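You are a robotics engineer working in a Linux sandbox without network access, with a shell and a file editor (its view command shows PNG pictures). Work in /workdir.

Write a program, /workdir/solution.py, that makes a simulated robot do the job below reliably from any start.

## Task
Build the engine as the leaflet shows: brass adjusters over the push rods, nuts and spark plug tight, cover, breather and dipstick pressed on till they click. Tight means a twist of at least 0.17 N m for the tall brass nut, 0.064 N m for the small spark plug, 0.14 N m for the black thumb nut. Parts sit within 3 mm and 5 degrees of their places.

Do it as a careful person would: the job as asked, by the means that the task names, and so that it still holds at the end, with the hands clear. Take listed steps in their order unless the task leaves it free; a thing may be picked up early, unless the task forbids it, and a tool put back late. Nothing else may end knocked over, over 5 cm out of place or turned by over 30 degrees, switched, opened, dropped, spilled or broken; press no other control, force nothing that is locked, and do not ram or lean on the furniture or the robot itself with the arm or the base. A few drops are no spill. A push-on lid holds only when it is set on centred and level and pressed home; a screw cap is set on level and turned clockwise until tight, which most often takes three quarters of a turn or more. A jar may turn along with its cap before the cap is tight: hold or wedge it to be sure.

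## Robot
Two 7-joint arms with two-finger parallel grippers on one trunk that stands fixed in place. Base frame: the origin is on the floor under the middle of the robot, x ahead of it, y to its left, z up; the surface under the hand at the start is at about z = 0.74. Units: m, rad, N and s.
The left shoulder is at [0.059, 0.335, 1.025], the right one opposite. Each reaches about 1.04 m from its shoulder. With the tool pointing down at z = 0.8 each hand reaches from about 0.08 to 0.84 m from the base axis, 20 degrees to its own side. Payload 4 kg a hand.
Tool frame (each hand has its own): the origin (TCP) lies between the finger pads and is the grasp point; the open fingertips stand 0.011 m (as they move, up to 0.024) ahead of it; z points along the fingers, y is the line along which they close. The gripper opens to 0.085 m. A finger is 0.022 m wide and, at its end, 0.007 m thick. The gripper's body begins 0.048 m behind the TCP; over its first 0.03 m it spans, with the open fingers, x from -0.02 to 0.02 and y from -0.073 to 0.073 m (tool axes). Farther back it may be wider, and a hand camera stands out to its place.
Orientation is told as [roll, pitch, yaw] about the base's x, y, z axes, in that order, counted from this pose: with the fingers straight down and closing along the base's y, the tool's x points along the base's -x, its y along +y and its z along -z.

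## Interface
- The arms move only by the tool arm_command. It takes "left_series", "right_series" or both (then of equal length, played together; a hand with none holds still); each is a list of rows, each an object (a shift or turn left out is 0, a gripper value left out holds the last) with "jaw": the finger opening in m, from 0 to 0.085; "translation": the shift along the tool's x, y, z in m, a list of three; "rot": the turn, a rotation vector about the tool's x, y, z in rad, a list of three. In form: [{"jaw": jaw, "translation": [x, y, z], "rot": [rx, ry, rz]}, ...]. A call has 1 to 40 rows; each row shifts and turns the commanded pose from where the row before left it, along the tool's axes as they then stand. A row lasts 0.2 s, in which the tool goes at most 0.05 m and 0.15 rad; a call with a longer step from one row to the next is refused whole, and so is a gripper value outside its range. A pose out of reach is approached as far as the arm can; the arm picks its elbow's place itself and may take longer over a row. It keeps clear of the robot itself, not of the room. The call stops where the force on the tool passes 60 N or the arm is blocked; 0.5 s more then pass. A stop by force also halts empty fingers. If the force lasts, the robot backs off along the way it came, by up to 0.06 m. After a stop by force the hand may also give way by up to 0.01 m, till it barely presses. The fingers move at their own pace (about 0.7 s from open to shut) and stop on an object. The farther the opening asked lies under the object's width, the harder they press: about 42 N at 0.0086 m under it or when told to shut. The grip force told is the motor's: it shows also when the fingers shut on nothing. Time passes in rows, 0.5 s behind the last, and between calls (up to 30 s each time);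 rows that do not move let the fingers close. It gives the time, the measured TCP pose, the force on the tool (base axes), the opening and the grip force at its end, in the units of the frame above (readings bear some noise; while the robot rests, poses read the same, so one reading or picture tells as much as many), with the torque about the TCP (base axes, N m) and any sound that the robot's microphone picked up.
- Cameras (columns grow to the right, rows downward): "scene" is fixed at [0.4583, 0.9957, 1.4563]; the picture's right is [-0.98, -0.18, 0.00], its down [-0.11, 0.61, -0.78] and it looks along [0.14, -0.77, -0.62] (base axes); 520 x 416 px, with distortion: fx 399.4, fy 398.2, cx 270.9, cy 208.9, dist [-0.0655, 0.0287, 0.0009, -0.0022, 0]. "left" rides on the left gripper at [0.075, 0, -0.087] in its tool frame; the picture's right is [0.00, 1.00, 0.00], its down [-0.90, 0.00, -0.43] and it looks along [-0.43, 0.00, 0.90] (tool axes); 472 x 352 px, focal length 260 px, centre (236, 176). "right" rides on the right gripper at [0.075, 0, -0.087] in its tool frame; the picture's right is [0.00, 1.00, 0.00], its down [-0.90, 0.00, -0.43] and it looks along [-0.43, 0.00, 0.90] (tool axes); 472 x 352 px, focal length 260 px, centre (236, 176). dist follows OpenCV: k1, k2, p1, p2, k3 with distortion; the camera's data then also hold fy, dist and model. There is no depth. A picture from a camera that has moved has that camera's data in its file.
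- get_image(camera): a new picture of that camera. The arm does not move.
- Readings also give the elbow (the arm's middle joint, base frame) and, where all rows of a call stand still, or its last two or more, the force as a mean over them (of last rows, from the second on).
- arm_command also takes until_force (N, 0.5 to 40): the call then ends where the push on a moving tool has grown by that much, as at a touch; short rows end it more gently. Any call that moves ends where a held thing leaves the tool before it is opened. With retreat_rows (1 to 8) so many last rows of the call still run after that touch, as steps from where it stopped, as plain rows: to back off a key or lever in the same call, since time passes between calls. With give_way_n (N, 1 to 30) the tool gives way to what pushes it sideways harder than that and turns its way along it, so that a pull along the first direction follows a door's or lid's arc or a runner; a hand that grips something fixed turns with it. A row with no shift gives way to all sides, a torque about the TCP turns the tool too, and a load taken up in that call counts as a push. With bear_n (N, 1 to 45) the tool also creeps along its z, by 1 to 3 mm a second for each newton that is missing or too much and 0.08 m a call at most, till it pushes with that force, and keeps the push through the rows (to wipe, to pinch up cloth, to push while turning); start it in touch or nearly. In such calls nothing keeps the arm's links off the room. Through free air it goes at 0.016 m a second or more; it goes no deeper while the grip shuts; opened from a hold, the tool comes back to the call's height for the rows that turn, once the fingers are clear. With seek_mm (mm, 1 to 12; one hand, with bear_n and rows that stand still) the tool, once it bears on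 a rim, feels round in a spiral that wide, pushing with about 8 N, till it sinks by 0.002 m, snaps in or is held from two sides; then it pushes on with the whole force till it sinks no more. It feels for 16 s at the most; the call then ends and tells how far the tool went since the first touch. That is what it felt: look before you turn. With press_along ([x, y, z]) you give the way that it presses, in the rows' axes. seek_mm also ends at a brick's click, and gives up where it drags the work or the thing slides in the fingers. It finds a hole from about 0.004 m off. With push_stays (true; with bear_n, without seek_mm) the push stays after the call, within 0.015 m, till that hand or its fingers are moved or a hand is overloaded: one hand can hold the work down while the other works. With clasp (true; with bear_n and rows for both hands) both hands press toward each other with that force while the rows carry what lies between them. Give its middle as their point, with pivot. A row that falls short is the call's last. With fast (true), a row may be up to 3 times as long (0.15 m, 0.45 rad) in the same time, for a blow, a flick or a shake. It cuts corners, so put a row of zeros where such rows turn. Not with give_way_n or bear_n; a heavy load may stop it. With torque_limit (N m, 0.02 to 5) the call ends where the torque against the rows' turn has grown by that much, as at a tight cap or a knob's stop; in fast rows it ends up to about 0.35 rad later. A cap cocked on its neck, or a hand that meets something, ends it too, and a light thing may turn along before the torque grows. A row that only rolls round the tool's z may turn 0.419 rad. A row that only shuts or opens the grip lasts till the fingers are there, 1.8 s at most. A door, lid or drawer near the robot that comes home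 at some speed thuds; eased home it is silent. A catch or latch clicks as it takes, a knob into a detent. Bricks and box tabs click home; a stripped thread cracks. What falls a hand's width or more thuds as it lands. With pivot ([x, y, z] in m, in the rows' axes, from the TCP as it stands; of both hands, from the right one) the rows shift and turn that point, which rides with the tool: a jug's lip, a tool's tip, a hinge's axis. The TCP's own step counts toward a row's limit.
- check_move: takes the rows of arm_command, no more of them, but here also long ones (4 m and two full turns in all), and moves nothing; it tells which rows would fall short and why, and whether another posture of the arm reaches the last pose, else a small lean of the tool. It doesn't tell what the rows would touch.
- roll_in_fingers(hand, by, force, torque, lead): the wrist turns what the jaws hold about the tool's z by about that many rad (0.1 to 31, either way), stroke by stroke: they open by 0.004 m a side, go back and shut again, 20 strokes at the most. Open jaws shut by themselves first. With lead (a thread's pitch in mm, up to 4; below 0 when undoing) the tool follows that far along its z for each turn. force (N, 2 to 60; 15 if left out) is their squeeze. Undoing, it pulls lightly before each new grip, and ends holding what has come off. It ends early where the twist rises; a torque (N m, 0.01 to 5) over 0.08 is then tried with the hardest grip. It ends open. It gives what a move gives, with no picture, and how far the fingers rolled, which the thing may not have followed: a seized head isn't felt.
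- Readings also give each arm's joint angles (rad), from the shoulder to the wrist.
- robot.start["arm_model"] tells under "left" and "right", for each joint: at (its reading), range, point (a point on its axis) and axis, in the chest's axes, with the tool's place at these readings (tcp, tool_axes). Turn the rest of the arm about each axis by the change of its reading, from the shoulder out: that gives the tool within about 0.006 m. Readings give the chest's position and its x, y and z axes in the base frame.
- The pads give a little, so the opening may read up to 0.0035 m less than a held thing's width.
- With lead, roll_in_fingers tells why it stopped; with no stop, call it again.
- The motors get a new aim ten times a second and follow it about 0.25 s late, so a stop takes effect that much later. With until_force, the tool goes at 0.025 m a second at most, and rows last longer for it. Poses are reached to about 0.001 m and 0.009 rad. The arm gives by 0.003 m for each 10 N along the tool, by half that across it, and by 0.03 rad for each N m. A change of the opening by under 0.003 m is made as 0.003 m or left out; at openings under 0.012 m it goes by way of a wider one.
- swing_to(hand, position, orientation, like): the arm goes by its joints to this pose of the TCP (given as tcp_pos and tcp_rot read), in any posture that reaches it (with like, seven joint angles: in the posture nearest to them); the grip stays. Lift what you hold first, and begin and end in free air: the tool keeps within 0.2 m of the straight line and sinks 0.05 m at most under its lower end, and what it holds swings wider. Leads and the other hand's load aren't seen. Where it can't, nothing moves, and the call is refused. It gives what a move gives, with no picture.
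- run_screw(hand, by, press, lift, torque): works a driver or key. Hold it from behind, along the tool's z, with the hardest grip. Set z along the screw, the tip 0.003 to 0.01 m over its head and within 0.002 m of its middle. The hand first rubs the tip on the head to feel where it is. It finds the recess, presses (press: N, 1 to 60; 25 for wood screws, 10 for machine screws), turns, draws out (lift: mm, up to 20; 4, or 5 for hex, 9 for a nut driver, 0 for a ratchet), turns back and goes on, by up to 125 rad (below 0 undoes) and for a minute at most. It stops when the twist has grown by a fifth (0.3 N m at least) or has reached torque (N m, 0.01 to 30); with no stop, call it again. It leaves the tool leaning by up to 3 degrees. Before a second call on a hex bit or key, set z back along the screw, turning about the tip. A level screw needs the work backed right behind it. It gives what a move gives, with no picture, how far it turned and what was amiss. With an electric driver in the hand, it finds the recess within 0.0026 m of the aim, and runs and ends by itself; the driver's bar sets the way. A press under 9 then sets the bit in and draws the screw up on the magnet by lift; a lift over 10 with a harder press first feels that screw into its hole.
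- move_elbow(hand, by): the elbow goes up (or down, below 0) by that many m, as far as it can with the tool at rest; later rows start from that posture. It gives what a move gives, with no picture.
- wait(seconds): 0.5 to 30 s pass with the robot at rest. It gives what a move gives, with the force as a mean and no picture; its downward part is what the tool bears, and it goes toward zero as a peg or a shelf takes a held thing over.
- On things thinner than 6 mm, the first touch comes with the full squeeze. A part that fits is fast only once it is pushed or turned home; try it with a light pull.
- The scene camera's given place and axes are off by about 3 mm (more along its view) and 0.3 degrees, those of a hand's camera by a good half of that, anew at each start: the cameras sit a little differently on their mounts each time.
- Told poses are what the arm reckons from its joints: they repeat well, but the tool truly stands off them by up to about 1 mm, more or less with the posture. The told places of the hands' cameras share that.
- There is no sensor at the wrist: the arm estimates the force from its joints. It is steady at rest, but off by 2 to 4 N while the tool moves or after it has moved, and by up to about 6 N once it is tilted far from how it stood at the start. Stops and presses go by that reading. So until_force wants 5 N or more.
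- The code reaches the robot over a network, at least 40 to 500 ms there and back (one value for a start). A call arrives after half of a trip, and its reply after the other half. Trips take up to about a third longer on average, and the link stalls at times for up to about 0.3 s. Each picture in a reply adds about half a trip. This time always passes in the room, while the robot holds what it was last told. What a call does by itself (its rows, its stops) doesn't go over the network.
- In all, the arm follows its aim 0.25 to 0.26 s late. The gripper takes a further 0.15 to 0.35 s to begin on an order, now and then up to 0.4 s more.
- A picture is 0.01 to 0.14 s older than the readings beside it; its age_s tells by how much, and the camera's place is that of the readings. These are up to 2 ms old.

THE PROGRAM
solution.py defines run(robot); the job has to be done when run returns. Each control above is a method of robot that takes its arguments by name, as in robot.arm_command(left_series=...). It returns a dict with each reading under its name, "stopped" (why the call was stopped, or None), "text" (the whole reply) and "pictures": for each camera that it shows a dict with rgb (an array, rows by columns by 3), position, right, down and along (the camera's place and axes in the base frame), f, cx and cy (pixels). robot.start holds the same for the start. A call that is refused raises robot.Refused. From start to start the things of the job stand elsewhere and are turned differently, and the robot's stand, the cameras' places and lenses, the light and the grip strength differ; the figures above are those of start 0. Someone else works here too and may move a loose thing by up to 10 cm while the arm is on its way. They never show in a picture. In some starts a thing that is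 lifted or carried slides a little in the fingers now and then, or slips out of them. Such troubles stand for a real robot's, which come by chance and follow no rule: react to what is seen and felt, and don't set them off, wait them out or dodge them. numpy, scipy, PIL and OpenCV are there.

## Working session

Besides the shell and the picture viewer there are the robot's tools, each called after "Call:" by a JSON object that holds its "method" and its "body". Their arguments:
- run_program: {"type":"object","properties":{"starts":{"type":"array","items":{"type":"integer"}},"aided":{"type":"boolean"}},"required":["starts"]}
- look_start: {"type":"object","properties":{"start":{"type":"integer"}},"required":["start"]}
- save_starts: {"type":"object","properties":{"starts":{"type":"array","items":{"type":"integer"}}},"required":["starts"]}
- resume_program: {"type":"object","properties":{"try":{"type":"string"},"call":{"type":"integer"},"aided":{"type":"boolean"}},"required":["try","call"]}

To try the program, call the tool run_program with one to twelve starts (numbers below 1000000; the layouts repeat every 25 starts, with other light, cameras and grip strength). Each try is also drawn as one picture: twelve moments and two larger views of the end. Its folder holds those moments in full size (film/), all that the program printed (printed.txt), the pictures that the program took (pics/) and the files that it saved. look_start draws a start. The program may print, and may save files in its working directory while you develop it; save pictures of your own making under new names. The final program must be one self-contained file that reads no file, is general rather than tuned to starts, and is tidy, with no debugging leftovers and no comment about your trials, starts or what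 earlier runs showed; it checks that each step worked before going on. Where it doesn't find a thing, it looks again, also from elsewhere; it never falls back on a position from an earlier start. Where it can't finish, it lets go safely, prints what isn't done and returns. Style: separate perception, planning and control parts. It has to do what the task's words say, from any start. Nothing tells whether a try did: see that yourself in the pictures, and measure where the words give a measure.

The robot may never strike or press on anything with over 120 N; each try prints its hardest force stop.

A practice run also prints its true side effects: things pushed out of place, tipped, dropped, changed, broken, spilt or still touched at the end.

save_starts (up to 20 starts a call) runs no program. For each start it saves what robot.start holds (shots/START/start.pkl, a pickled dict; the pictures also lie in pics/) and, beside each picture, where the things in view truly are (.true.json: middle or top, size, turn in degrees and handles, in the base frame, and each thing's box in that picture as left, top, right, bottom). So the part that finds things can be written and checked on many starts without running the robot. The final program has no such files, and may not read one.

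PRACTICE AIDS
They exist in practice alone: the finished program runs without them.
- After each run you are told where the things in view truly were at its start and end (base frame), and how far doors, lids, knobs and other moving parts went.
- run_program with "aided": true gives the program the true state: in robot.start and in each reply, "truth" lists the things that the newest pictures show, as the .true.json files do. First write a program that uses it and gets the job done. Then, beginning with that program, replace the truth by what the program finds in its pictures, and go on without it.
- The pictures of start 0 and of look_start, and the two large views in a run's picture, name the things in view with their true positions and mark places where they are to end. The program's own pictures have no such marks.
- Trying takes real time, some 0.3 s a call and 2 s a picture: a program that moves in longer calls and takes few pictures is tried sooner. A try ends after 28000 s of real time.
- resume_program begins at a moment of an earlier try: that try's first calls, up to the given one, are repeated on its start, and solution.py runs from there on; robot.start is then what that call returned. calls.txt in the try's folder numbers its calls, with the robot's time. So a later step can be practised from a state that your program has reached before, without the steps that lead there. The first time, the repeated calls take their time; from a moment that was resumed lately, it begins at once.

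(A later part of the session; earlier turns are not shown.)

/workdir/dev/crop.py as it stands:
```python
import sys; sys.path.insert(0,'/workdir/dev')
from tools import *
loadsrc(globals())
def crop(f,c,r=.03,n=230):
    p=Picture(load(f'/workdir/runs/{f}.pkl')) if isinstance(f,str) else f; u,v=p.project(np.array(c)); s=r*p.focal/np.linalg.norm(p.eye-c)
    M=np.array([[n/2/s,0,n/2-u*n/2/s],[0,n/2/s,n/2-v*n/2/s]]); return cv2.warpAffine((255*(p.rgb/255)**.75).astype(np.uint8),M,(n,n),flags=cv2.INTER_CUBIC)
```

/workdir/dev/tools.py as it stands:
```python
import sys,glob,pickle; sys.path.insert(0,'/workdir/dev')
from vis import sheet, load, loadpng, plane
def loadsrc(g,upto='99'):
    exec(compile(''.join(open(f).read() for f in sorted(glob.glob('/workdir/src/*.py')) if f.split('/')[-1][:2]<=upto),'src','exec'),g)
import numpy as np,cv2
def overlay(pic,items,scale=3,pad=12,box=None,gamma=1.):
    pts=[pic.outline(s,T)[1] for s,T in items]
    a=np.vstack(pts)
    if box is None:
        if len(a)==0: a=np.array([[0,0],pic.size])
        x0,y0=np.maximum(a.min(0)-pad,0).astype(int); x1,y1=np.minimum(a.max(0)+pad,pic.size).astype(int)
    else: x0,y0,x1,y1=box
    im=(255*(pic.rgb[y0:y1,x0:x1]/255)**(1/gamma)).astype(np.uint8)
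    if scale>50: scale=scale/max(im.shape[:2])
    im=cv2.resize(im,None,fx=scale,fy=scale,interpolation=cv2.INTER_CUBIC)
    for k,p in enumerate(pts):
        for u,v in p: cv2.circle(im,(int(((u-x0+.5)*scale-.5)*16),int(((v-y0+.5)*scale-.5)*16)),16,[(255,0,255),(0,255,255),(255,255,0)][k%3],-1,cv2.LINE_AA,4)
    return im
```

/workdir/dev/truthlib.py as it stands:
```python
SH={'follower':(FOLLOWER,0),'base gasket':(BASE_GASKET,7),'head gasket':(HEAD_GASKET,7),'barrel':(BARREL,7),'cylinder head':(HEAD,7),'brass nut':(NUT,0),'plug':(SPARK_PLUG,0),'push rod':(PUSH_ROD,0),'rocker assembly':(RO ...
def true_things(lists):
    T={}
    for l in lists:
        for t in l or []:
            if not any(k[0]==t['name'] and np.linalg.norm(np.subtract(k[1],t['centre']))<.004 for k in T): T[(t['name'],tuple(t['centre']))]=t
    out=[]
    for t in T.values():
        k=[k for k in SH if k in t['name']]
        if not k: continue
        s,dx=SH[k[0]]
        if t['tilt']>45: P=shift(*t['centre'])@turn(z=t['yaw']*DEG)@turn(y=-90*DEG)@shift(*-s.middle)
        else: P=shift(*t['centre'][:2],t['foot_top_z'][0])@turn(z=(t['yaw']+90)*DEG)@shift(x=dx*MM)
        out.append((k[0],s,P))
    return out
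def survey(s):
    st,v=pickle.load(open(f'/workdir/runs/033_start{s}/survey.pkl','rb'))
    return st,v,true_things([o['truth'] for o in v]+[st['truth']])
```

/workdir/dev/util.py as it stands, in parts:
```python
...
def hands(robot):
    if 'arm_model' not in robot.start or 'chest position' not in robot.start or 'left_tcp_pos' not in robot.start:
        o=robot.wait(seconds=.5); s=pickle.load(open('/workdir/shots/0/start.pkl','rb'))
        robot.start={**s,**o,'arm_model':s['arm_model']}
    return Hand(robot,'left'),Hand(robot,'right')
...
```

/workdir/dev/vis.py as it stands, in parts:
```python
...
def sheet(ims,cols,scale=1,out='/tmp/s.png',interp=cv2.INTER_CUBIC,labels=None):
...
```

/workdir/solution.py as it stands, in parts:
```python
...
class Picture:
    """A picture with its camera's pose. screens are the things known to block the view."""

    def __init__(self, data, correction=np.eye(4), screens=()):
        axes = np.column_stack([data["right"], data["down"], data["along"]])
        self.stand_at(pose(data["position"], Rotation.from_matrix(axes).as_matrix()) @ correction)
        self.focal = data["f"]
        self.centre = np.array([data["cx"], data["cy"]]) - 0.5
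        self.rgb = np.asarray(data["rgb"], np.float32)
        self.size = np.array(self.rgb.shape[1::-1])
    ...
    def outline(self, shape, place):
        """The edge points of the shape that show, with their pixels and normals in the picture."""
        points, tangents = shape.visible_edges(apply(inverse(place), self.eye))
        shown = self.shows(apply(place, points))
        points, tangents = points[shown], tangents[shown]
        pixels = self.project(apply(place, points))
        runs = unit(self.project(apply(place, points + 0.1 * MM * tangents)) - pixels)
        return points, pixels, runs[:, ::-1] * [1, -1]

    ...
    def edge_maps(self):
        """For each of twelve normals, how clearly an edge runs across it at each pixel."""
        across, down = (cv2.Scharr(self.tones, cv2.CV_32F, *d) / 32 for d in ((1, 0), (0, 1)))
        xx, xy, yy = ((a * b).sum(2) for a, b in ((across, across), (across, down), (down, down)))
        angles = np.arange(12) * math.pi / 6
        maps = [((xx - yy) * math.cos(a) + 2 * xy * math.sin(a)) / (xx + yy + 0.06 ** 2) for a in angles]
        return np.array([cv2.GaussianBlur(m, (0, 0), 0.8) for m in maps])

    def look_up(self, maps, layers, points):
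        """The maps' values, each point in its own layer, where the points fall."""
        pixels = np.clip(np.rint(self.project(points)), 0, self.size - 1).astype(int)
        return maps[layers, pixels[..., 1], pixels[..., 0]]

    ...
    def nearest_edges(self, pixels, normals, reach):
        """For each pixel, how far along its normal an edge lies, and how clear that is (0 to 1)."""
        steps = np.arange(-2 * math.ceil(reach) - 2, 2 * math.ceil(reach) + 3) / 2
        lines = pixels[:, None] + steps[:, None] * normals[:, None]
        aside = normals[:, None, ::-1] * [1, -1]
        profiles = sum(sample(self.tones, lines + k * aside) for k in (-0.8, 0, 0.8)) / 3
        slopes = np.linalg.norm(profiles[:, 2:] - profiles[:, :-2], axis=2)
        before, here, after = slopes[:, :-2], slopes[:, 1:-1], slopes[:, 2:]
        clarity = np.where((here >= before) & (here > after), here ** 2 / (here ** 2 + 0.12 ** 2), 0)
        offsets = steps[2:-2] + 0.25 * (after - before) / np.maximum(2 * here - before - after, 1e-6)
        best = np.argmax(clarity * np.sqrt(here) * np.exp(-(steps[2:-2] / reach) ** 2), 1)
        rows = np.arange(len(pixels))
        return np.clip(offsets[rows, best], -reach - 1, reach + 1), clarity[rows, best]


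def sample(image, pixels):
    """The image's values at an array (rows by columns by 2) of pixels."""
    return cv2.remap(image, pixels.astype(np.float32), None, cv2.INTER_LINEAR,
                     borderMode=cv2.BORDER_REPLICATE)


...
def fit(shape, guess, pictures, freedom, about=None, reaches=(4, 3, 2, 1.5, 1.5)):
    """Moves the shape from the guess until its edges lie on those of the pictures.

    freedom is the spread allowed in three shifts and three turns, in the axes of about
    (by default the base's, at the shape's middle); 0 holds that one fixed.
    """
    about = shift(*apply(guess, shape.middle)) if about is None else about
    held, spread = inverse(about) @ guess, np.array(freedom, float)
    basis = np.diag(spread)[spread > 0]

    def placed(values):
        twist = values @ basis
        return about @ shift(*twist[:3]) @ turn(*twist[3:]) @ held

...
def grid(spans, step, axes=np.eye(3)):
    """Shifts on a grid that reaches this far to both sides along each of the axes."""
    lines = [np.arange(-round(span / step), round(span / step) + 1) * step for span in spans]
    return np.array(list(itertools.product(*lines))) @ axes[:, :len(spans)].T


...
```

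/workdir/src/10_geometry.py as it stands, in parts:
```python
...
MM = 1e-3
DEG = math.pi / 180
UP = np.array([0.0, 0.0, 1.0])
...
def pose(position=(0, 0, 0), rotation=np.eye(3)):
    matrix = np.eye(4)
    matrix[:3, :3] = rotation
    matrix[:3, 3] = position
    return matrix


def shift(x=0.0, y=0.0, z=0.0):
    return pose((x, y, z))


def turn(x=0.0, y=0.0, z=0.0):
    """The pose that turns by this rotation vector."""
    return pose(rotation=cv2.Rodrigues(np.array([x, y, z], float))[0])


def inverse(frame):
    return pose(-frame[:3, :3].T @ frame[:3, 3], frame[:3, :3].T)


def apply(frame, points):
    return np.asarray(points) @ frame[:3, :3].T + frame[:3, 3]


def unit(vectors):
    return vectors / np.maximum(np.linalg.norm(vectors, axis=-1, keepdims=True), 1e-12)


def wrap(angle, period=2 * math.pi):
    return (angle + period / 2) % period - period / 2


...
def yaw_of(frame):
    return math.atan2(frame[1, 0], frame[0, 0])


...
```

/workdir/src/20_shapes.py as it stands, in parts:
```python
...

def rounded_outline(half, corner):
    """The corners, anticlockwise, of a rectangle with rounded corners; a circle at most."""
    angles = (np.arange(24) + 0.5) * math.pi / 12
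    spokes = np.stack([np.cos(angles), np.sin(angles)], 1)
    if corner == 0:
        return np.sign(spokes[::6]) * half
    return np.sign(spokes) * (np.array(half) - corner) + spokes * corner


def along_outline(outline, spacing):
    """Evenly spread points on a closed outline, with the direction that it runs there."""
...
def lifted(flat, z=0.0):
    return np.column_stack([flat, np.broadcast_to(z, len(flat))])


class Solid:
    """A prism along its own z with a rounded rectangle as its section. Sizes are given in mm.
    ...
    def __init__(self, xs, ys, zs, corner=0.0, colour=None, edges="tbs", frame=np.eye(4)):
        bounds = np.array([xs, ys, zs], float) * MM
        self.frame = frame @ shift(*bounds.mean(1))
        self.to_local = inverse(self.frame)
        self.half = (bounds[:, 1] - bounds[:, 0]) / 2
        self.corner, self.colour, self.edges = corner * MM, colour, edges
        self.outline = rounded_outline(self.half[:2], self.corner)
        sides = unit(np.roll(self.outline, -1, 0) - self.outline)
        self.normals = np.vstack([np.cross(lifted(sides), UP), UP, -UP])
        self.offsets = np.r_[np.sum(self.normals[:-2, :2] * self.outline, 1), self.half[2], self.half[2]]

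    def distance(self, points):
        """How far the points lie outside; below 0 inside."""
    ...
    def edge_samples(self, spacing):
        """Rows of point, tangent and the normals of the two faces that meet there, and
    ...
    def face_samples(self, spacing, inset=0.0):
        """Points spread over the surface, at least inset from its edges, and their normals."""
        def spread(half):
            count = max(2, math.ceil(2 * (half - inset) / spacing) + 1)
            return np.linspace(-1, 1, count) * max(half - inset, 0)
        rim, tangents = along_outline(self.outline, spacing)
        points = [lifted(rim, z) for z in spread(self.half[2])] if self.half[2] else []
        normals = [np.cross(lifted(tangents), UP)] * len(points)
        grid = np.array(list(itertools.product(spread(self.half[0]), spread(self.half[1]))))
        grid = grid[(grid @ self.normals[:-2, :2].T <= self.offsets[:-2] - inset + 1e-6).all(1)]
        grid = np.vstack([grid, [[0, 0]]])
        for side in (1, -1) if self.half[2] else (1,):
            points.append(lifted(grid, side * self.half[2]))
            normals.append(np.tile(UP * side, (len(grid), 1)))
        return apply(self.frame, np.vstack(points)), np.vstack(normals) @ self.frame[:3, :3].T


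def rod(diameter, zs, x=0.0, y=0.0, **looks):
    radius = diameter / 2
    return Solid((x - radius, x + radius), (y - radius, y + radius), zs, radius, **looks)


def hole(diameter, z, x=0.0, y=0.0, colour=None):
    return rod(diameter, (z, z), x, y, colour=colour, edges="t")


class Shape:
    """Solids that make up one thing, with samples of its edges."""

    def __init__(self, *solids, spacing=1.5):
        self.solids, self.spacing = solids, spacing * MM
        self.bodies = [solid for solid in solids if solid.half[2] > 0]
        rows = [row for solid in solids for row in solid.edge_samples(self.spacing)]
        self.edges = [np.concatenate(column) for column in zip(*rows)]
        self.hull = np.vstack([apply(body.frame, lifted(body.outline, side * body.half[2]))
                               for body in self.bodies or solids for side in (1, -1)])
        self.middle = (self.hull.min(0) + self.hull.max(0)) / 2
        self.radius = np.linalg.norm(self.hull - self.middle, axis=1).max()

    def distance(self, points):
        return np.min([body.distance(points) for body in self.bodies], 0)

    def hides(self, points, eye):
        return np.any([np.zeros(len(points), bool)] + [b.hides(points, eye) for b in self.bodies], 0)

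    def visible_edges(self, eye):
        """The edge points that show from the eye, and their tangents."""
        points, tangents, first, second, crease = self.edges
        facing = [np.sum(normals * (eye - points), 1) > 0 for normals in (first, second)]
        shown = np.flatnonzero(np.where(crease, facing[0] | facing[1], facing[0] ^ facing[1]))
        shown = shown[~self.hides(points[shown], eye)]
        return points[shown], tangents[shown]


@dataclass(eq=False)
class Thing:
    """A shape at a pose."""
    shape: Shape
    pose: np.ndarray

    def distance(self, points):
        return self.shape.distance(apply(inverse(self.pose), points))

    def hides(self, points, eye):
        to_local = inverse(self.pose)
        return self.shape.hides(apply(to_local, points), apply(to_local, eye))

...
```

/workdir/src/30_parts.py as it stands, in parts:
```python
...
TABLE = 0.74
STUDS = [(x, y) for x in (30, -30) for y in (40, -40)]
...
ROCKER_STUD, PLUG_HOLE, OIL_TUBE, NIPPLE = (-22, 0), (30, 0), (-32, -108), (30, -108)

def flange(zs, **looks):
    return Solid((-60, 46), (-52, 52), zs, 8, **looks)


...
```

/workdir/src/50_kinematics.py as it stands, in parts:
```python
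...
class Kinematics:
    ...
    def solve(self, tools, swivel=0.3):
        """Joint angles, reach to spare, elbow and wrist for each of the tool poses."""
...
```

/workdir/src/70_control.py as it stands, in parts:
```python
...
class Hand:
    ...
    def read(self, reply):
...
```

```bash
cd /workdir && python - <<'E'
import re
s=open('src/20_shapes.py').read()
i=s.index('class Shape:')
s=s[:i]+'''class Shape:
    """Solids that make up one thing, with samples of its edges and faces."""

    def __init__(self, *solids, spacing=1.5):
        self.solids, self.spacing = solids, spacing * MM
        self.bodies = [solid for solid in solids if solid.half[2] > 0]
        self.hull = np.vstack([body.corners for body in self.bodies])
        self.middle = (self.hull.min(0) + self.hull.max(0)) / 2
        self.radius = np.linalg.norm(self.hull - self.middle, axis=1).max()

    @cached_property
    def edges(self):
        rows = [row for solid in self.solids for row in solid.edge_samples(self.spacing)]
        return [np.concatenate(column) for column in zip(*rows)]

    @cached_property
    def skin(self):
        return np.vstack([body.face_samples(2.5 * MM)[0] for body in self.bodies])

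    @cached_property
    def patches(self):
        """Points on the faces of known colour, with their normals and colours."""
        rows = []
        for solid in filter(lambda solid: solid.colour, self.solids):
            points, normals = solid.face_samples(1.5 * self.spacing, inset=0.8 * self.spacing)
            rows.append((points, normals, np.full(len(points), list(COLOURS).index(solid.colour))))
        points, normals, colours = (np.concatenate(column) for column in zip(*rows))
        bare = self.distance(points + MM * normals) > 0.5 * MM
        for opening in filter(lambda solid: not solid.half[2] and not solid.colour, self.solids):
            bare &= opening.distance(points) > 0.5 * self.spacing
        return points[bare], normals[bare], colours[bare]

    def distance(self, points):
        return np.min([body.distance(points) for body in self.bodies], 0)

    def hides(self, points, eye):
        """Which of the points it hides from the eye."""
        hidden = np.zeros(len(points), bool)
        behind = np.flatnonzero(passes_near(points, eye, self.middle, self.radius))
        for body in self.bodies if len(behind) else ():
            near = behind[passes_near(points[behind], eye, body.frame[:3, 3], np.linalg.norm(body.half))]
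            if len(near):
                hidden[near] |= body.hides(points[near], eye)
        return hidden

    def visible_edges(self, eye):
        """The edge points that show from the eye, and their tangents."""
        points, tangents, first, second, crease = self.edges
        facing = [np.sum(normals * (eye - points), 1) > 0 for normals in (first, second)]
        shown = np.flatnonzero(np.where(crease, facing[0] | facing[1], facing[0] ^ facing[1]))
        shown = shown[~self.hides(points[shown], eye)]
        return points[shown], tangents[shown]

    def visible_patches(self, eye, most=60):
        """Some of the coloured points that face the eye, and their colours."""
        points, normals, colours = self.patches
        facing = np.flatnonzero(np.sum(normals * unit(eye - points), 1) > 0.5)
        facing = some_of(facing, 4 * most)
        shown = some_of(facing[~self.hides(points[facing], eye)], most)
        return points[shown], colours[shown]


def passes_near(points, eye, centre, radius):
    """Which of the lines from the eye to the points touch the sphere."""
    rays = points - eye
    shares = np.clip(rays @ (centre - eye) / np.einsum("ij,ij->i", rays, rays), 0, 1)
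    misses = rays * shares[:, None] - (centre - eye)
    return np.einsum("ij,ij->i", misses, misses) < radius ** 2


def some_of(items, most):
    """At most so many of the items, spread over them without falling into their rhythm."""
    if len(items) <= most:
        return items
    return items[(np.arange(most) * 0.618034 % 1 * len(items)).astype(int)]


@dataclass(eq=False)
class Thing:
    """A shape at a pose."""
    shape: Shape
    pose: np.ndarray

    def distance(self, points):
        return self.shape.distance(apply(inverse(self.pose), points))

    def hides(self, points, eye):
        to_local = inverse(self.pose)
        return self.shape.hides(apply(to_local, points), apply(to_local, eye))

    @property
    def middle(self):
        return apply(self.pose, self.shape.middle)
'''
s=s.replace('''        self.offsets = np.r_[np.sum(self.normals[:-2, :2] * self.outline, 1), self.half[2], self.half[2]]
''','''        self.offsets = np.r_[np.sum(self.normals[:-2, :2] * self.outline, 1), self.half[2], self.half[2]]
        self.corners = apply(self.frame, np.vstack([lifted(self.outline, z) for z in (self.half[2], -self.half[2])]))
''')
s=s.replace('''def rounded_outline''','''# Ranges of log(red / green), log(blue / green) and log(green), each less that of the mat.
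COLOURS = {"mat": ((-0.1, 0.11), (-0.12, 0.1), (-0.9, 0.6)),
           "metal": ((0.14, 0.36), (0.03, 0.28), (-9, 9)),
           "black": ((0.09, 0.42), (-0.05, 0.32), (-9, -0.4)),
           "slate": ((0.13, 0.31), (0.08, 0.3), (-0.7, -0.1)),
           "white": ((0.15, 0.36), (0, 0.24), (-0.3, 9)),
           "yellow": ((0.26, 0.63), (-9, -0.2), (-9, 9)),
           "wood": ((0.35, 0.58), (-0.4, -0.1), (-0.7, 0.3)),
           "copper": ((0.6, 1.0), (-0.65, -0.18), (-9, 9)),
           "red": ((0.6, 9), (-0.17, 0.35), (-9, 9)),
           "blue": ((-9, 0.1), (0.28, 9), (-9, 9))}


def rounded_outline''',1)
s=s.replace('''        rim, tangents = along_outline(self.outline, spacing)
        points = [lifted(rim, z) for z in spread(self.half[2])] if self.half[2] else []''','''        rim, tangents = along_outline(self.outline, spacing)
        points = [lifted(rim, z) for z in spread(self.half[2])] if self.half[2] > inset else []''')
open('src/20_shapes.py','w').write(s)
E
cat > src/25_gripper.py <<'E'


# --- The gripper, in the tool's frame ---

ALONG_Y = turn(x=math.pi / 2)  # for solids that lie on their side: their z runs along -y
BOTH_FINGERS = (np.eye(4), turn(z=math.pi))
FULLY_OPEN = 0.085
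CAMERA_MOUNT = shift(0.075, 0, -0.087) @ turn(y=-25.49 * DEG) @ turn(z=math.pi / 2)
OPEN_PADS = Shape(*[solid for finger in BOTH_FINGERS for solid in (
    Solid((-10.9, 10.9), (-35, 10.5), (42.7, 44.2), 2.5, frame=finger @ ALONG_Y),
    Solid((-10.9, 10.9), (-35, 10.5), (44.2, 49.5), 2.5, frame=finger @ ALONG_Y, edges="ts"),
    Solid((-14, 14), (-60, -24.5), (42, 72), frame=finger @ ALONG_Y, edges=""))], spacing=1.0)
HAND_BODY = [Solid((-20, 20), (-40, 40), (-80, -49)), Solid((-32, 32), (-40, 40), (-105, -75), 12),
             rod(80, (-180, -100)), rod(96, (-350, -180)), Solid((-57, -30), (-22, 22), (-127, -87)),
             Solid((35, 99), (-18, 18), (-121, -86)), Solid((35, 83), (-51, 51), (-179, -139))]


def fingertip(opening):
    """How far the fingertips stand ahead of the TCP; they advance on an arc as they close."""
    return math.sqrt(0.0575 ** 2 - (opening / 2 - 0.0056) ** 2) - 0.0335


def link(start, end, half_width, finger):
    """A bar of the finger's linkage between two joints, given as (y, z) in mm."""
    run = np.subtract(end, start)
    frame = finger @ shift(0, *np.array(start) * MM) @ turn(x=-math.atan2(*run))
    return Solid((-half_width, half_width), (-6.5, 6.5), (-6, np.linalg.norm(run) + 6), frame=frame)


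@lru_cache(maxsize=None)
def fingers(opening_mm):
    """Both fingers with their links at this opening."""
    inside, tip = opening_mm / 2, fingertip(opening_mm * MM) / MM
    bend = 0.8 * (1 - opening_mm / 85)
    inner, outer = (inside + 7.5, tip - 45), (inside + 25.5, tip - 51)
    knuckle = (30.6 + 31.7 * math.cos(bend - 0.12), -84 + 31.7 * math.sin(bend - 0.12))
    return Shape(*[solid for finger in BOTH_FINGERS for solid in (
        Solid((-11, 11), (inside, inside + 7), (tip - 38, tip), frame=finger),
        Solid((-8, 8), (inside + 7, inside + 13), (tip - 40, tip - 7), frame=finger),
        link((13, -78), inner, 20, finger), link(inner, outer, 14, finger),
        link(outer, knuckle, 14, finger), link((30.6, -84), knuckle, 12, finger))])
E
cat > src/40_vision.py <<'E'


# =============================================================================
# Perception: pictures, and finding shapes in them by their colours and edges.
# =============================================================================

class Picture:
    """A picture with its camera's pose. screens are the things known to block the view."""

    def __init__(self, data, correction=np.eye(4), screens=()):
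        axes = np.column_stack([data["right"], data["down"], data["along"]])
        self.stand_at(pose(data["position"], Rotation.from_matrix(axes).as_matrix()) @ correction)
        self.focal = data["f"]
        self.centre = np.array([data["cx"], data["cy"]]) - 0.5
        self.rgb = np.asarray(data["rgb"], np.float32)
        self.size = np.array(self.rgb.shape[1::-1])
        self.tones = cv2.GaussianBlur(np.log(self.rgb + 25), (0, 0), 0.5)
        self.screens = list(screens)

    def stand_at(self, camera):
        self.camera, self.eye, self.to_camera = camera, camera[:3, 3], inverse(camera)

    def project(self, points):
        local = apply(self.to_camera, points)
        return local[..., :2] / np.maximum(local[..., 2:], 1e-3) * self.focal + self.centre

    def shows(self, points, things=(), border=3):
        """Which of the points are in the picture, hidden neither by its screens nor by the things."""
        pixels = self.project(points)
        shown = ((pixels > border) & (pixels < self.size - 1 - border)).all(1)
        for screen in [*self.screens, *things]:
            shown[shown] = ~screen.hides(points[shown], self.eye)
        return shown

    def outline(self, shape, place, things=()):
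        """The edge points of the shape that show, with their pixels and normals in the picture."""
        points, tangents = shape.visible_edges(apply(inverse(place), self.eye))
        shown = self.shows(apply(place, points), things)
        points, tangents = points[shown], tangents[shown]
        pixels = self.project(apply(place, points))
        runs = unit(self.project(apply(place, points + 0.1 * MM * tangents)) - pixels)
        return points, pixels, runs[:, ::-1] * [1, -1]

    @cached_property
    def colour_maps(self):
        """For each of the colours, how well each pixel matches it, with the mat as the yardstick."""
        logs = np.log(cv2.GaussianBlur(self.rgb, (0, 0), 0.6) + 8)
        tints = np.stack([logs[..., 0] - logs[..., 1], logs[..., 2] - logs[..., 1], logs[..., 1]])
        greenish = (np.abs(tints[0] + 0.22) < 0.11) & (np.abs(tints[1] + 0.18) < 0.13)
        mat = np.median(tints[:, greenish], 1) if greenish.mean() > 0.02 else np.array([-0.22, -0.18, 4.8])
        tints = (tints - mat[:, None, None]).astype(np.float32)
        maps = [np.prod([np.clip(0.5 + np.minimum(tint - low, high - tint) / softness, 0, 1)
                         for tint, (low, high), softness in zip(tints, ranges, (0.08, 0.08, 0.25))], 0)
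                for ranges in COLOURS.values()]
        return np.array(maps, np.float16)

    @cached_property
    def edge_maps(self):
        """For each of twelve normals, how clearly an edge runs across it at each pixel."""
        across, down = (cv2.Scharr(self.tones, cv2.CV_32F, *d) / 32 for d in ((1, 0), (0, 1)))
        xx, xy, yy = ((a * b).sum(2) for a, b in ((across, across), (across, down), (down, down)))
        angles = np.arange(12) * math.pi / 6
        maps = [((xx - yy) * math.cos(a) + 2 * xy * math.sin(a)) / (xx + yy + 0.06 ** 2) for a in angles]
        return np.array([cv2.GaussianBlur(m, (0, 0), 0.8) for m in maps], np.float16)

    def look_up(self, maps, layers, points):
        """The maps' values, each point in its own layer, where the points fall."""
        pixels = np.clip(np.rint(self.project(points)), 0, self.size - 1).astype(int)
        return maps[layers, pixels[..., 1], pixels[..., 0]].astype(np.float32)

    def edge_scores(self, shape, place, shifts, things=()):
        """How well the shape's edges lie on the picture's after each shift, and how many show."""
        points, _, normals = self.outline(shape, place, things)
        if len(points) < 8:
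            return np.zeros(len(shifts)), 0
        some = some_of(np.arange(len(points)), 160)
        layers = np.rint(np.arctan2(normals[some, 1], normals[some, 0]) * 12 / math.pi).astype(int) % 12
        moved = apply(place, points[some]) + shifts[:, None]
        return self.look_up(self.edge_maps, layers, moved).mean(1), len(points)

    def colour_scores(self, shape, place, shifts, things=()):
        """How well the shape's colours match the picture's after each shift, and how many show."""
        points, colours = shape.visible_patches(apply(inverse(place), self.eye))
        points = apply(place, points)
        shown = self.shows(points, things)
        if not shown.any():
            return np.zeros(len(shifts)), 0
        return self.look_up(self.colour_maps, colours[shown], points[shown] + shifts[:, None]).mean(1), shown.sum()

    def nearest_edges(self, pixels, normals, reach):
        """For each pixel, how far along its normal an edge lies, and how clear that is (0 to 1)."""
        steps = np.arange(-2 * math.ceil(reach) - 2, 2 * math.ceil(reach) + 3) / 2
        lines = pixels[:, None] + steps[:, None] * normals[:, None]
        aside = normals[:, None, ::-1] * [1, -1]
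        profiles = sum(sample(self.tones, lines + k * aside) for k in (-0.8, 0, 0.8)) / 3
        slopes = np.linalg.norm(profiles[:, 2:] - profiles[:, :-2], axis=2)
        before, here, after = slopes[:, :-2], slopes[:, 1:-1], slopes[:, 2:]
        clarity = np.where((here >= before) & (here > after), here ** 2 / (here ** 2 + 0.12 ** 2), 0)
        offsets = steps[2:-2] + 0.25 * (after - before) / np.maximum(2 * here - before - after, 1e-6)
        best = np.argmax(clarity * np.sqrt(here) * np.exp(-(steps[2:-2] / reach) ** 2), 1)
        rows = np.arange(len(pixels))
        return np.clip(offsets[rows, best], -reach - 1, reach + 1), clarity[rows, best]


def sample(image, pixels):
    """The image's values at an array (rows by columns by 2) of pixels."""
    return cv2.remap(image, pixels.astype(np.float32), None, cv2.INTER_LINEAR,
                     borderMode=cv2.BORDER_REPLICATE)


def grid(spans, step, axes=np.eye(3)):
    """Shifts on a grid that reaches this far to both sides along each of the axes."""
    lines = [np.arange(-round(span / step), round(span / step) + 1) * step for span in spans]
    return np.stack(np.meshgrid(*lines), -1).reshape(-1, len(spans)) @ axes[:, :len(spans)].T


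@dataclass
class Sighting:
    """A pose for a shape, with how well its edges and its colours (0 to 1) bear it out."""
    pose: np.ndarray
    edges: float
    colours: float

    @property
    def score(self):
        return math.sqrt(max(self.edges, 0) * self.colours)


class View:
    """What some pictures show between the things that are known to be there."""

    def __init__(self, pictures, things=()):
        self.pictures, self.things = list(pictures), list(things)

    def scores(self, shape, place, shifts=np.zeros((1, 3))):
        """How well the edges and how well the colours match after each of the shifts."""
        means = []
        for measure in (Picture.edge_scores, Picture.colour_scores):
            results = [measure(picture, shape, place, shifts, self.things) for picture in self.pictures]
            total = sum((scores * count for scores, count in results), np.zeros(len(shifts)))
            means.append(total / max(sum(count for _, count in results), 1))
        return means

    def judge(self, shape, place):
        edges, colours = self.scores(shape, place)
        return Sighting(place, float(edges[0]), float(colours[0]))

    def best_of(self, shape, places, shifts, costs=0.0):
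        """The best match among the poses after any of the shifts."""
        best = []
        for place in places:
            edges, colours = self.scores(shape, place, shifts)
            totals = edges + 0.5 * colours - costs
            best.append((totals.max(), shift(*shifts[totals.argmax()]) @ place))
        return max(best, key=lambda pair: pair[0])[1]

    def fit(self, shape, guess, freedom, about=None, reaches=(3, 2, 1.5, 1.5)):
        """Moves the shape from the guess until its edges lie on those of the pictures.

        freedom is the spread allowed in three shifts and three turns, in the axes of about
        (by default the base's, at the shape's middle); 0 holds that one fixed.
        """
        about = shift(*apply(guess, shape.middle)) if about is None else about
        held, spread = inverse(about) @ guess, np.array(freedom, float)
        basis = np.diag(spread)[spread > 0]

        def placed(values):
            twist = values @ basis
            return about @ shift(*twist[:3]) @ turn(*twist[3:]) @ held

        values = np.zeros(len(basis))
        for reach in reaches:
            nudged = [placed(values + 0.01 * nudge) for nudge in np.eye(len(basis))]
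            slopes, offsets, clarity = self._edge_offsets(shape, placed(values), nudged, reach)
            slopes, step = slopes / 0.01, np.zeros(len(basis))
            for _ in range(4):
                weights = clarity / (1 + ((offsets - slopes @ step) / (0.4 * reach)) ** 2) ** 2
                step = np.linalg.solve(slopes.T * weights @ slopes + np.eye(len(basis)),
                                       slopes.T @ (weights * offsets) - values)
            values = values + step
        return placed(values)

    def _edge_offsets(self, shape, place, nudged, reach):
        """For each edge point: how far each nudged pose moves it, and the edge found near it."""
        rows = [(np.zeros((0, len(nudged))), np.zeros(0), np.zeros(0))]
        for picture in self.pictures:
            points, pixels, normals = picture.outline(shape, place, self.things)
            if len(points):
                moved = np.array([picture.project(apply(other, points)) - pixels for other in nudged])
                rows.append((np.sum(moved * normals, 2).T, *picture.nearest_edges(pixels, normals, reach)))
        return [np.concatenate(column) for column in zip(*rows)]

    def nearest(self, point, count=3):
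        """The view through those of its pictures that show the point from closest by."""
        showing = [picture for picture in self.pictures if picture.shows(point[None], self.things)[0]]
        showing.sort(key=lambda picture: np.linalg.norm(picture.eye - point))
        return View(showing[:count], self.things)

    def settle(self, part, guess, reach, spin):
        """A sighting of a part that rests within reach and within the angle spin of the guess."""
        middle = apply(guess, part.middle)
        turns = part.symmetry != ROUND or abs(guess[2, 2]) < 0.9
        angles = np.linspace(-spin, spin, 2 * math.ceil(spin / 0.09) + 1) if turns else [0]
        places = [shift(*middle) @ turn(z=angle) @ shift(*-middle) @ guess for angle in angles]
        start = self.best_of(part, places, grid([reach] * 2, max(reach / 7, 0.6 * MM)))
        return self.judge(part, self.fit(part, start, (3 * MM, 3 * MM, 0, 0, 0, 0.05 * turns)))

    def candidates(self, part, rest, spots, most):
        """Rough poses, the likeliest first, for the part lying like rest on one of the spots."""
        points, colours = part.visible_patches(rest[2, :3] * 10, most=40)
        points = apply(rest, points)
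        common = colours == np.bincount(colours).argmax()
        anchor = np.argmin(np.linalg.norm(points - points[common].mean(0), axis=1) + ~common)
        offsets = points - points[anchor] * [1, 1, 0]
        seen = self._matches(spots + offsets[anchor], colours[anchor])
        likely = np.nansum(seen, 0) > 0.5 * np.maximum(np.isfinite(seen).sum(0), 1)
        spots, shown = spots[likely], np.isfinite(seen[:, likely])
        if not len(spots):
            return []
        upright = abs(rest[2, 2]) > 0.9
        yaws = [0] if upright and part.symmetry == ROUND else np.arange(24) * math.pi / 12
        rim = along_outline(cv2.convexHull(offsets[:, :2].astype(np.float32))[:, 0], 1e3)[0]
        rim = lifted(rim + unit(rim - rim.mean(0)) * (4 * part.spacing + 0.1 * part.radius), offsets[anchor, 2])
        layers = np.r_[colours, np.full(len(rim), colours[anchor])]
        weights = np.r_[np.full(len(offsets), 1 / len(offsets)), np.full(len(rim), -0.6 / len(rim))]
        scores = np.zeros((len(yaws), len(spots)))
        for picture, mask in zip(self.pictures, shown):
            for row, yaw in zip(scores, yaws):
                probes = spots[mask, None] + apply(turn(z=yaw), np.vstack([offsets, rim]))
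                row[mask] += picture.look_up(picture.colour_maps, layers, probes) @ weights
        scores /= shown.sum(0) + 0.3
        found = []
        while len(found) < most and scores.max() > 0.25:
            row, column = np.unravel_index(scores.argmax(), scores.shape)
            found.append(shift(*spots[column]) @ turn(z=yaws[row]) @ shift(*-points[anchor] * [1, 1, 0]) @ rest)
            scores[:, np.linalg.norm(spots - spots[column], axis=1) < 0.7 * part.radius] = 0
        return found

    def _matches(self, points, colour):
        """For each picture and point, how well it has the colour; not a number where it is hidden."""
        matches = np.array([picture.look_up(picture.colour_maps, colour, points) for picture in self.pictures])
        promising = matches.max(0) > 0.5
        for picture, row in zip(self.pictures, matches):
            shown = promising.copy()
            shown[promising] = picture.shows(points[promising], self.things)
            row[~shown] = np.nan
        return matches

    def search(self, part, rest, spots, most):
        """Sightings of the part lying like rest on one of the spots."""
        sightings = []
        for rough in self.candidates(part, rest, spots, most):
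            middle = apply(rough, part.middle)
            near = self.nearest(middle * [1, 1, 0] + UP * apply(rough, part.hull)[:, 2].max())
            guesses = [shift(*middle) @ turn(z=angle) @ shift(*-middle) @ rough for angle in part.look_alikes(rest)]
            tries = [near.settle(part, guess, 3 * MM + part.radius / 7, 0.26) for guess in guesses]
            sightings.append(max(tries, key=lambda sighting: sighting.score))
        return sightings


def true_mount(shots):
    """Where a hand's camera truly sits in its tool frame, from how the open fingers show in it."""
    view = View(Picture(shot) for shot in shots)
    for picture in view.pictures:
        picture.stand_at(CAMERA_MOUNT)
    shifts = grid([9 * MM] * 3, 0.75 * MM)
    scores = sum(picture.edge_scores(OPEN_PADS, np.eye(4), shifts)[0] for picture in view.pictures)
    pads = view.fit(OPEN_PADS, shift(*shifts[scores.argmax()]), [20 * MM] * 3 + [0.002] * 3, reaches=(2, 1.5, 1.5, 1.5))
    return inverse(pads) @ CAMERA_MOUNT
E
```

```text
(no output)
```

```bash
cd /workdir && python - <<'E'
s=open('src/30_parts.py').read()
head=s[:s.index('def flange')]
body='''ROUND = 24  # the symmetry of a round part
UPRIGHT, LYING, UPSIDE_DOWN = np.eye(4), turn(y=-math.pi / 2), turn(x=math.pi)
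ON_ANY_SIDE = (UPRIGHT, LYING, turn(y=math.pi / 2), turn(x=math.pi / 2), turn(x=-math.pi / 2), UPSIDE_DOWN)


class Part(Shape):
    """A named shape. symmetry counts the turns about z that leave it as it was; attitudes
    are the ways that it can lie, the usual one first."""

    def __init__(self, name, *solids, spacing=1.2, symmetry=1, attitudes=(UPRIGHT,)):
        super().__init__(*solids, spacing=spacing)
        self.name, self.symmetry = name, symmetry
        self.rests = [shift(*-apply(attitude, self.middle)[:2], -apply(attitude, self.hull)[:, 2].min())
                      @ attitude for attitude in attitudes]

    def can_turn(self, place):
        """Whether a turn about the vertical makes a difference to it at this pose."""
        return self.symmetry != ROUND or abs(place[2, 2]) < 0.9

    def look_alikes(self, rest):
        """The turns about the vertical after which its outline is much the same."""
        sides = np.ptp(apply(rest, self.hull)[:, :2], axis=0)
        count = 1 if not self.can_turn(rest) else 4 if sides.min() > 0.9 * sides.max() else 2
        return np.arange(count) * 2 * math.pi / count


def flange(zs, **looks):
    return Solid((-60, 46), (-52, 52), zs, 8, **looks)


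def plate(name, height, colour, *marks, **traits):
    """A flange with the bore, the push rods' window and the holes for the studs."""
    return Part(name, flange((0, height), colour=colour, edges="t"), hole(41.3, height), *marks,
                Solid((-51.3, -34.7), (-18.2, 18.2), (height, height), 3, edges="t"),
                *[hole(6.5, height, x, y) for x, y in STUDS], spacing=2.5, **traits)


def walls(xs, ys, zs, thickness):
    spans = [((x, x + thickness), ys) for x in (xs[0], xs[1] - thickness)]
    spans += [(xs, (y, y + thickness)) for y in (ys[0], ys[1] - thickness)]
    return [Solid(*span, zs, colour="metal", edges="") for span in spans]


CRANKCASE = Part(
    "crankcase",
    Solid((-79, 70), (-143, 124), (0, 6), colour="red", edges="tb"),
    Solid((-68, 58), (-62, 62), (6, 70), 14, edges=""),
    Solid((-54, 54), (-128, -50), (6, 46), 12, edges=""),
    flange((70, 80), colour="metal", edges="t"),
    rod(40.5, (80, 117), edges="ts"),
    rod(73.5, (-101.7, -77.7), 0, 46.7, colour="black", frame=ALONG_Y),
    rod(20, (-110, -62), 0, 46.7, edges="", frame=ALONG_Y),
    rod(19.8, (46, 94.7), *OIL_TUBE, edges="ts"), hole(10.7, 94.7, *OIL_TUBE),
    rod(18, (46, 68), *NIPPLE, edges="ts"), rod(9.6, (68, 80), *NIPPLE, edges=""),
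    *[hole(10.7, 80, -43, y) for y in VALVE_LINES],
    *[rod(11, (6, 12), x, y, edges="") for x in (-69, 60) for y in (-133, 114)],
    *[rod(5.5, (80, 177), x, y, edges="ts") for x, y in STUDS], spacing=3)
SOCKETS = [(105, 20, 12.3, 14), (63, 20, 12.3, 14), (21, 18, 10.5, 17),
           (-21, 14.5, 6.5, 33), (-63, 14.5, 6.5, 33), (-105, 20, 11.5, 51)]
RACK = Part(
    "rack", Solid((-20.2, 20.2), (-124, 124), (0, 3.5), colour="slate", edges="t"),
    *[rod(outside, (3.5, top), 0, y, edges="ts" if top > 20 else "") for y, outside, _, top in SOCKETS],
    *[hole(inside, top, 0, y) for y, _, inside, top in SOCKETS], spacing=2.5)
GASKET_REST = Part(
    "gasket rest", Solid((-24, 24), (-126, 126), (0, 2), colour="wood", edges="t"),
    *[Solid((-45, 45), (y - 4, y + 4), (2, 12), colour="wood", edges="t") for y in (-97, -39, 39, 97)],
    spacing=4, symmetry=2)
LEAFLET = Part(
    "leaflet", Solid((0, 304), (-213, 213), (-2, 0), colour="white", edges="t", frame=turn(y=-60 * DEG)),
    spacing=8)

FOLLOWER = Part(
    "cam follower",
    rod(11, (0, 12), colour="metal", edges="bs"), rod(11.5, (12, 14.7), colour="black", edges="tb"),
    rod(11.5, (14.7, 27), colour="metal", edges="s"), rod(10.7, (27, 28), colour="metal", edges="t"),
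    spacing=1, symmetry=ROUND, attitudes=(UPRIGHT, LYING))
BASE_GASKET = plate("base gasket", 1.5, "yellow")
HEAD_GASKET = plate("head gasket", 1.5, "copper")
BARREL = plate("barrel", 56, "black", hole(44.5, 56))
HEAD = Part(
    "cylinder head", flange((0, 26), colour="metal", edges="t"), *[hole(6.5, 26, x, y) for x, y in STUDS],
    hole(9.5, 26, *PLUG_HOLE), hole(19, 26, *PLUG_HOLE), rod(5.5, (26, 69), *ROCKER_STUD, edges="ts"),
    *walls((-58, 14), (-24, 24), (26, 34), 4), *walls((-54.6, 10.6), (-20.5, 20.5), (26, 41.5), 2.7),
    Solid((-54.6, 10.6), (-20.5, 20.5), (41.5, 41.5), 3, edges="t"),
    Solid((-51.9, 7.9), (-17.8, 17.8), (41.5, 41.5), 1, edges="t"),
    *[hole(6, 26, -43, y) for y in VALVE_LINES], *[rod(15, (26, 41), 0, y, edges="t") for y in VALVE_LINES],
    spacing=2.5)
NUT = Part(
    "brass nut", rod(14.7, (0, 16.9), colour="yellow"), rod(22, (16.9, 30), colour="yellow"), hole(5.7, 30),
    symmetry=ROUND, attitudes=(LYING, UPRIGHT, UPSIDE_DOWN))
SPARK_PLUG = Part(
    "spark plug", rod(10, (0, 10), edges="bs"), rod(17, (10, 21), colour="metal", edges="s"),
    rod(12.4, (21, 57), colour="white", edges="ts"), rod(5.8, (57, 66), colour="metal", edges="ts"),
    symmetry=ROUND, attitudes=(UPRIGHT, LYING))
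PUSH_ROD = Part("push rod", rod(5.7, (0, 92), colour="metal"), symmetry=ROUND, attitudes=(LYING,))
ROCKER = Part(
    "rocker", Solid((-8.1, 8.1), (-6.6, 6.6), (0, 32.3), 1.5, "metal", "t"), hole(5.9, 32.3),
    *[Solid(xs, (y - 3.8, y + 3.8), (-8, 0), colour="black", edges="t", frame=shift(z=0.030) @ turn(y=slope))
      for y in VALVE_LINES for xs, slope in (((-25, 1), -0.2), ((-1, 24), 0.2))],
    *[rod(7.8, (25, 30.4), -20.5, y, colour="yellow", edges="t") for y in VALVE_LINES])
THUMB_NUT = Part(
    "thumb nut", rod(14, (0, 3.5), colour="black", edges="b"), rod(21.7, (3.5, 14), colour="black"),
    hole(5.8, 14), symmetry=ROUND, attitudes=(UPRIGHT, LYING, UPSIDE_DOWN))
COVER = Part(
    "rocker cover", Solid((-35.6, 35.6), (-23.7, 23.7), (0, 43), 4, "red"),
    *[Solid((-27, 27), (y - 1.5, y + 1.5), (43, 45), edges="t") for y in (-12, -4, 4, 12)],
    spacing=2.5, symmetry=2, attitudes=ON_ANY_SIDE)
DIPSTICK = Part(
    "dipstick", rod(4.5, (0, 35.5), colour="metal", edges="s"), rod(11, (35.5, 44.5), colour="black", edges="s"),
    rod(19.3, (44.5, 63.7), colour="yellow"), symmetry=ROUND, attitudes=(LYING, UPSIDE_DOWN))
BREATHER = Part(
    "breather", rod(17.4, (0, 10), colour="black", edges="bs"), rod(28.7, (10, 13), edges=""),
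    rod(27.9, (13, 26), colour="blue", edges="bs"), rod(28.7, (26, 29.2), colour="metal", edges="t"),
    symmetry=ROUND, attitudes=(UPRIGHT, LYING, UPSIDE_DOWN))
'''
open('src/30_parts.py','w').write(head+body)
s=open('src/40_vision.py').read()
s=s.replace("turns = part.symmetry != ROUND or abs(guess[2, 2]) < 0.9","turns = part.can_turn(guess)")
s=s.replace('''        upright = abs(rest[2, 2]) > 0.9
        yaws = [0] if upright and part.symmetry == ROUND else np.arange(24) * math.pi / 12
''','''        yaws = np.arange(24 if part.can_turn(rest) else 1) * math.pi / 12
''')
open('src/40_vision.py','w').write(s)
E
cat > src/45_world.py <<'E'


class HeightMap:
    """How high the things reach at each place of the bench, each grown sideways by a margin."""

    CORNER, EXTENT = np.array([0.1, -0.8]), np.array([1.0, 1.7])

    def __init__(self, things, margin):
        self.cell = max(margin / 3, MM)
        self.heights = np.full((self.EXTENT / self.cell).astype(int), TABLE, np.float32)
        for thing in things:
            points = apply(thing.pose, thing.shape.skin)
            np.maximum.at(self.heights, self._cells(points), points[:, 2].astype(np.float32))
        size = 2 * round(margin / self.cell) + 1
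        disc = cv2.getStructuringElement(cv2.MORPH_ELLIPSE if size > 3 else cv2.MORPH_RECT, (size, size))
        self.heights = cv2.dilate(self.heights, disc)

    def _cells(self, points):
        return tuple(np.clip(((points[..., axis] - self.CORNER[axis]) / self.cell).astype(np.int32),
                             0, self.heights.shape[axis] - 1) for axis in (0, 1))

    def under(self, points):
        return self.heights[self._cells(points)]

    def clearance(self, frames, points):
        """For each of the frames, how far its points stay above the things."""
        frames = np.asarray(frames, np.float32).reshape(-1, 4, 4)
        placed = points.astype(np.float32) @ frames[:, :3, :3].transpose(0, 2, 1) + frames[:, None, :3, 3]
        return (placed[..., 2] - self.under(placed)).min(1)


BENCH_MIDDLE, BENCH_HALF = np.array([0.61, 0.05, TABLE]), (0.39, 0.68)


def spots_for(part, things, around=BENCH_MIDDLE, spans=BENCH_HALF, highest=7 * MM):
    """Places where the part could lie, on the mat or on those of the things that are no higher."""
    spots = around + grid(spans, np.clip(part.radius / 7, 2.5 * MM, 12 * MM))
    spots[:, 2] = HeightMap(things, MM).under(spots)
    return spots[spots[:, 2] < TABLE + highest]
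E
cat > dev/t_detect.py <<'E'
exec(open('/workdir/dev/crop.py').read()); exec(open('/workdir/dev/truthlib.py').read())
import time
np.set_printoptions(suppress=True,linewidth=200,precision=2)
def pictures(v):
    out=[]
    for side in('left','right'):
        vs=[o for o in v if o['side']==side]; M=true_mount([o['pic'] for o in vs])
        told=[inverse(o['T'])@Picture(o['pic']).camera for o in vs]
        told=pose(np.mean([t[:3,3] for t in told],0),CAMERA_MOUNT[:3,:3])
        for o in vs:
            p=Picture(o['pic'],inverse(told)@M); p.screens=[Thing(fingers(85),p.camera@inverse(M))]; out.append(p)
    return out
if __name__=='__main__':
  for s in map(int,sys.argv[1:]):
    st,v,truth=survey(s); t0=time.time(); view=View(pictures(v)); print('==',s,'cal %.1f'%(time.time()-t0))
    for part,n in ((CRANKCASE,1),(LEAFLET,1),(RACK,1),(BASE_GASKET,1),(HEAD_GASKET,1),(GASKET_REST,1),(BARREL,1),(HEAD,1),(COVER,1),(BREATHER,1),(DIPSTICK,1),(NUT,4),(ROCKER,1),(THUMB_NUT,1),(FOLLOWER,2)):
        t0=time.time()
        if part in(BASE_GASKET,HEAD_GASKET): spots=spots_for(part,[])+[0,0,.012]
        elif part is GASKET_REST: spots=spots_for(part,[])
        else: spots=spots_for(part,view.things)
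        found=sorted(view.search(part,part.rests[0],spots,n+2),key=lambda f:-f.score); txt=''
        for k,f in enumerate(found):
            tr=[P for _,sh,P in truth if sh is part]
            e=min([(np.linalg.norm(apply(P,part.middle)-apply(f.pose,part.middle))*1e3,np.degrees(np.arccos(np.clip(P[:3,2]@f.pose[:3,2],-1,1)) if part.symmetry==ROUND else abs(wrap(yaw_of(P)-yaw_of(f.pose),2*np.pi/part.symmetry)))) for P in tr]) if tr else None
            txt+=('*' if k<n else ' ')+'%.2f/%.2f'%(f.edges,f.colours)+(('(%.1f %.0f)'%e if e else '(%.0f %.0f %.0f)'%(*f.pose[:2,3]*1e3,yaw_of(f.pose)/DEG)) if k<n else '')+' '
        view.things+=[Thing(part,f.pose) for f in found[:n]]
        print('%-13s %.1fs'%(part.name,time.time()-t0),txt)
    ims=[]
    for p in view.pictures:
        ims.append(overlay(p,[(t.shape,t.pose) for t in view.things],scale=1,box=(0,0,472,352)))
    sheet(ims,4)
E
python dev/t_detect.py 100 109
```

```text
== 100 cal 1.9
crankcase     0.9s *0.25/0.79(569 113 0)  0.10/0.47  0.00/0.00 
leaflet       0.1s *0.00/0.00(888 298 -180)  0.00/0.00  0.00/0.00 
rack          0.9s *0.42/0.91(699 -219 -0)  0.27/0.63  0.23/0.62 
base gasket   1.5s *0.82/1.00(1.4 0)  0.69/1.00  0.28/0.70 
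head gasket   1.2s *0.75/1.00(1.5 0)  0.75/1.00  0.74/1.00 
gasket rest   0.3s *0.44/0.97(700 397 -180) 
barrel        1.1s *0.76/0.99(1.9 0)  0.46/0.86  0.00/0.00 
cylinder head 1.6s *0.61/1.00(0.5 0)  0.09/0.90  0.06/0.95 
rocker cover  0.9s *0.76/1.00(1.1 0)  0.07/0.40  0.05/0.44 
breather      0.6s *0.71/0.98(1.5 0)  0.19/0.79  0.00/0.00 
dipstick      0.9s *0.55/0.86(0.6 1)  0.09/0.53  0.05/0.54 
brass nut     1.7s *0.43/0.99(2.1 0) *0.39/0.99(1.7 0) *0.35/0.99(1.1 1) *0.26/0.98(2.3 0)  0.10/0.77  0.05/0.70 
rocker        1.1s *0.45/0.84(1.9 1)  0.05/0.59  0.01/0.50 
thumb nut     0.7s *0.66/0.90(2.1 0)  0.17/0.86  0.00/0.00 
cam follower  0.9s *0.37/0.80(1.2 0) *0.28/0.96(1.2 0)  0.20/1.00  0.18/0.98 
== 109 cal 1.8
crankcase     1.1s *0.23/0.75(569 113 0)  0.10/0.47  0.00/0.00 
leaflet       0.1s *0.00/0.00(911 260 165)  0.00/0.00  0.00/0.00 
rack          1.0s *0.35/0.86(700 -219 0)  0.24/0.63  0.19/0.61 
base gasket   1.6s *0.84/1.00(0.4 0)  0.84/1.00  0.28/0.72 
head gasket   1.2s *0.74/0.99(0.5 0)  0.74/0.99  0.74/0.99 
gasket rest   0.3s *0.42/0.89(700 395 -0) 
barrel        1.1s *0.74/1.00(0.4 0)  0.56/1.00  0.00/0.00 
cylinder head 1.9s *0.69/1.00(0.7 0)  0.09/0.90  0.05/0.94 
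rocker cover  0.9s *0.30/0.79(8.8 26)  0.13/0.54  -0.07/0.59 
breather      0.6s *0.65/1.00(0.8 0)  0.19/0.76  0.00/0.00 
dipstick      0.9s *0.47/0.85(704 -4 131)  0.09/0.82  0.09/0.50 
brass nut     1.9s *0.43/0.93(0.3 1) *0.38/0.99(0.7 1) *0.36/0.96(1.4 2) *0.31/0.97(1.5 1)  0.14/0.74  0.08/0.65 
rocker        0.8s *0.45/0.76(0.6 1)  0.04/0.57  0.00/0.00 
thumb nut     0.7s *0.69/0.77(0.5 0)  0.00/0.00  0.00/0.00 
cam follower  1.0s *0.33/1.00(0.5 0) *0.20/1.00(155.4 0)  0.19/0.88  0.13/0.98 
```

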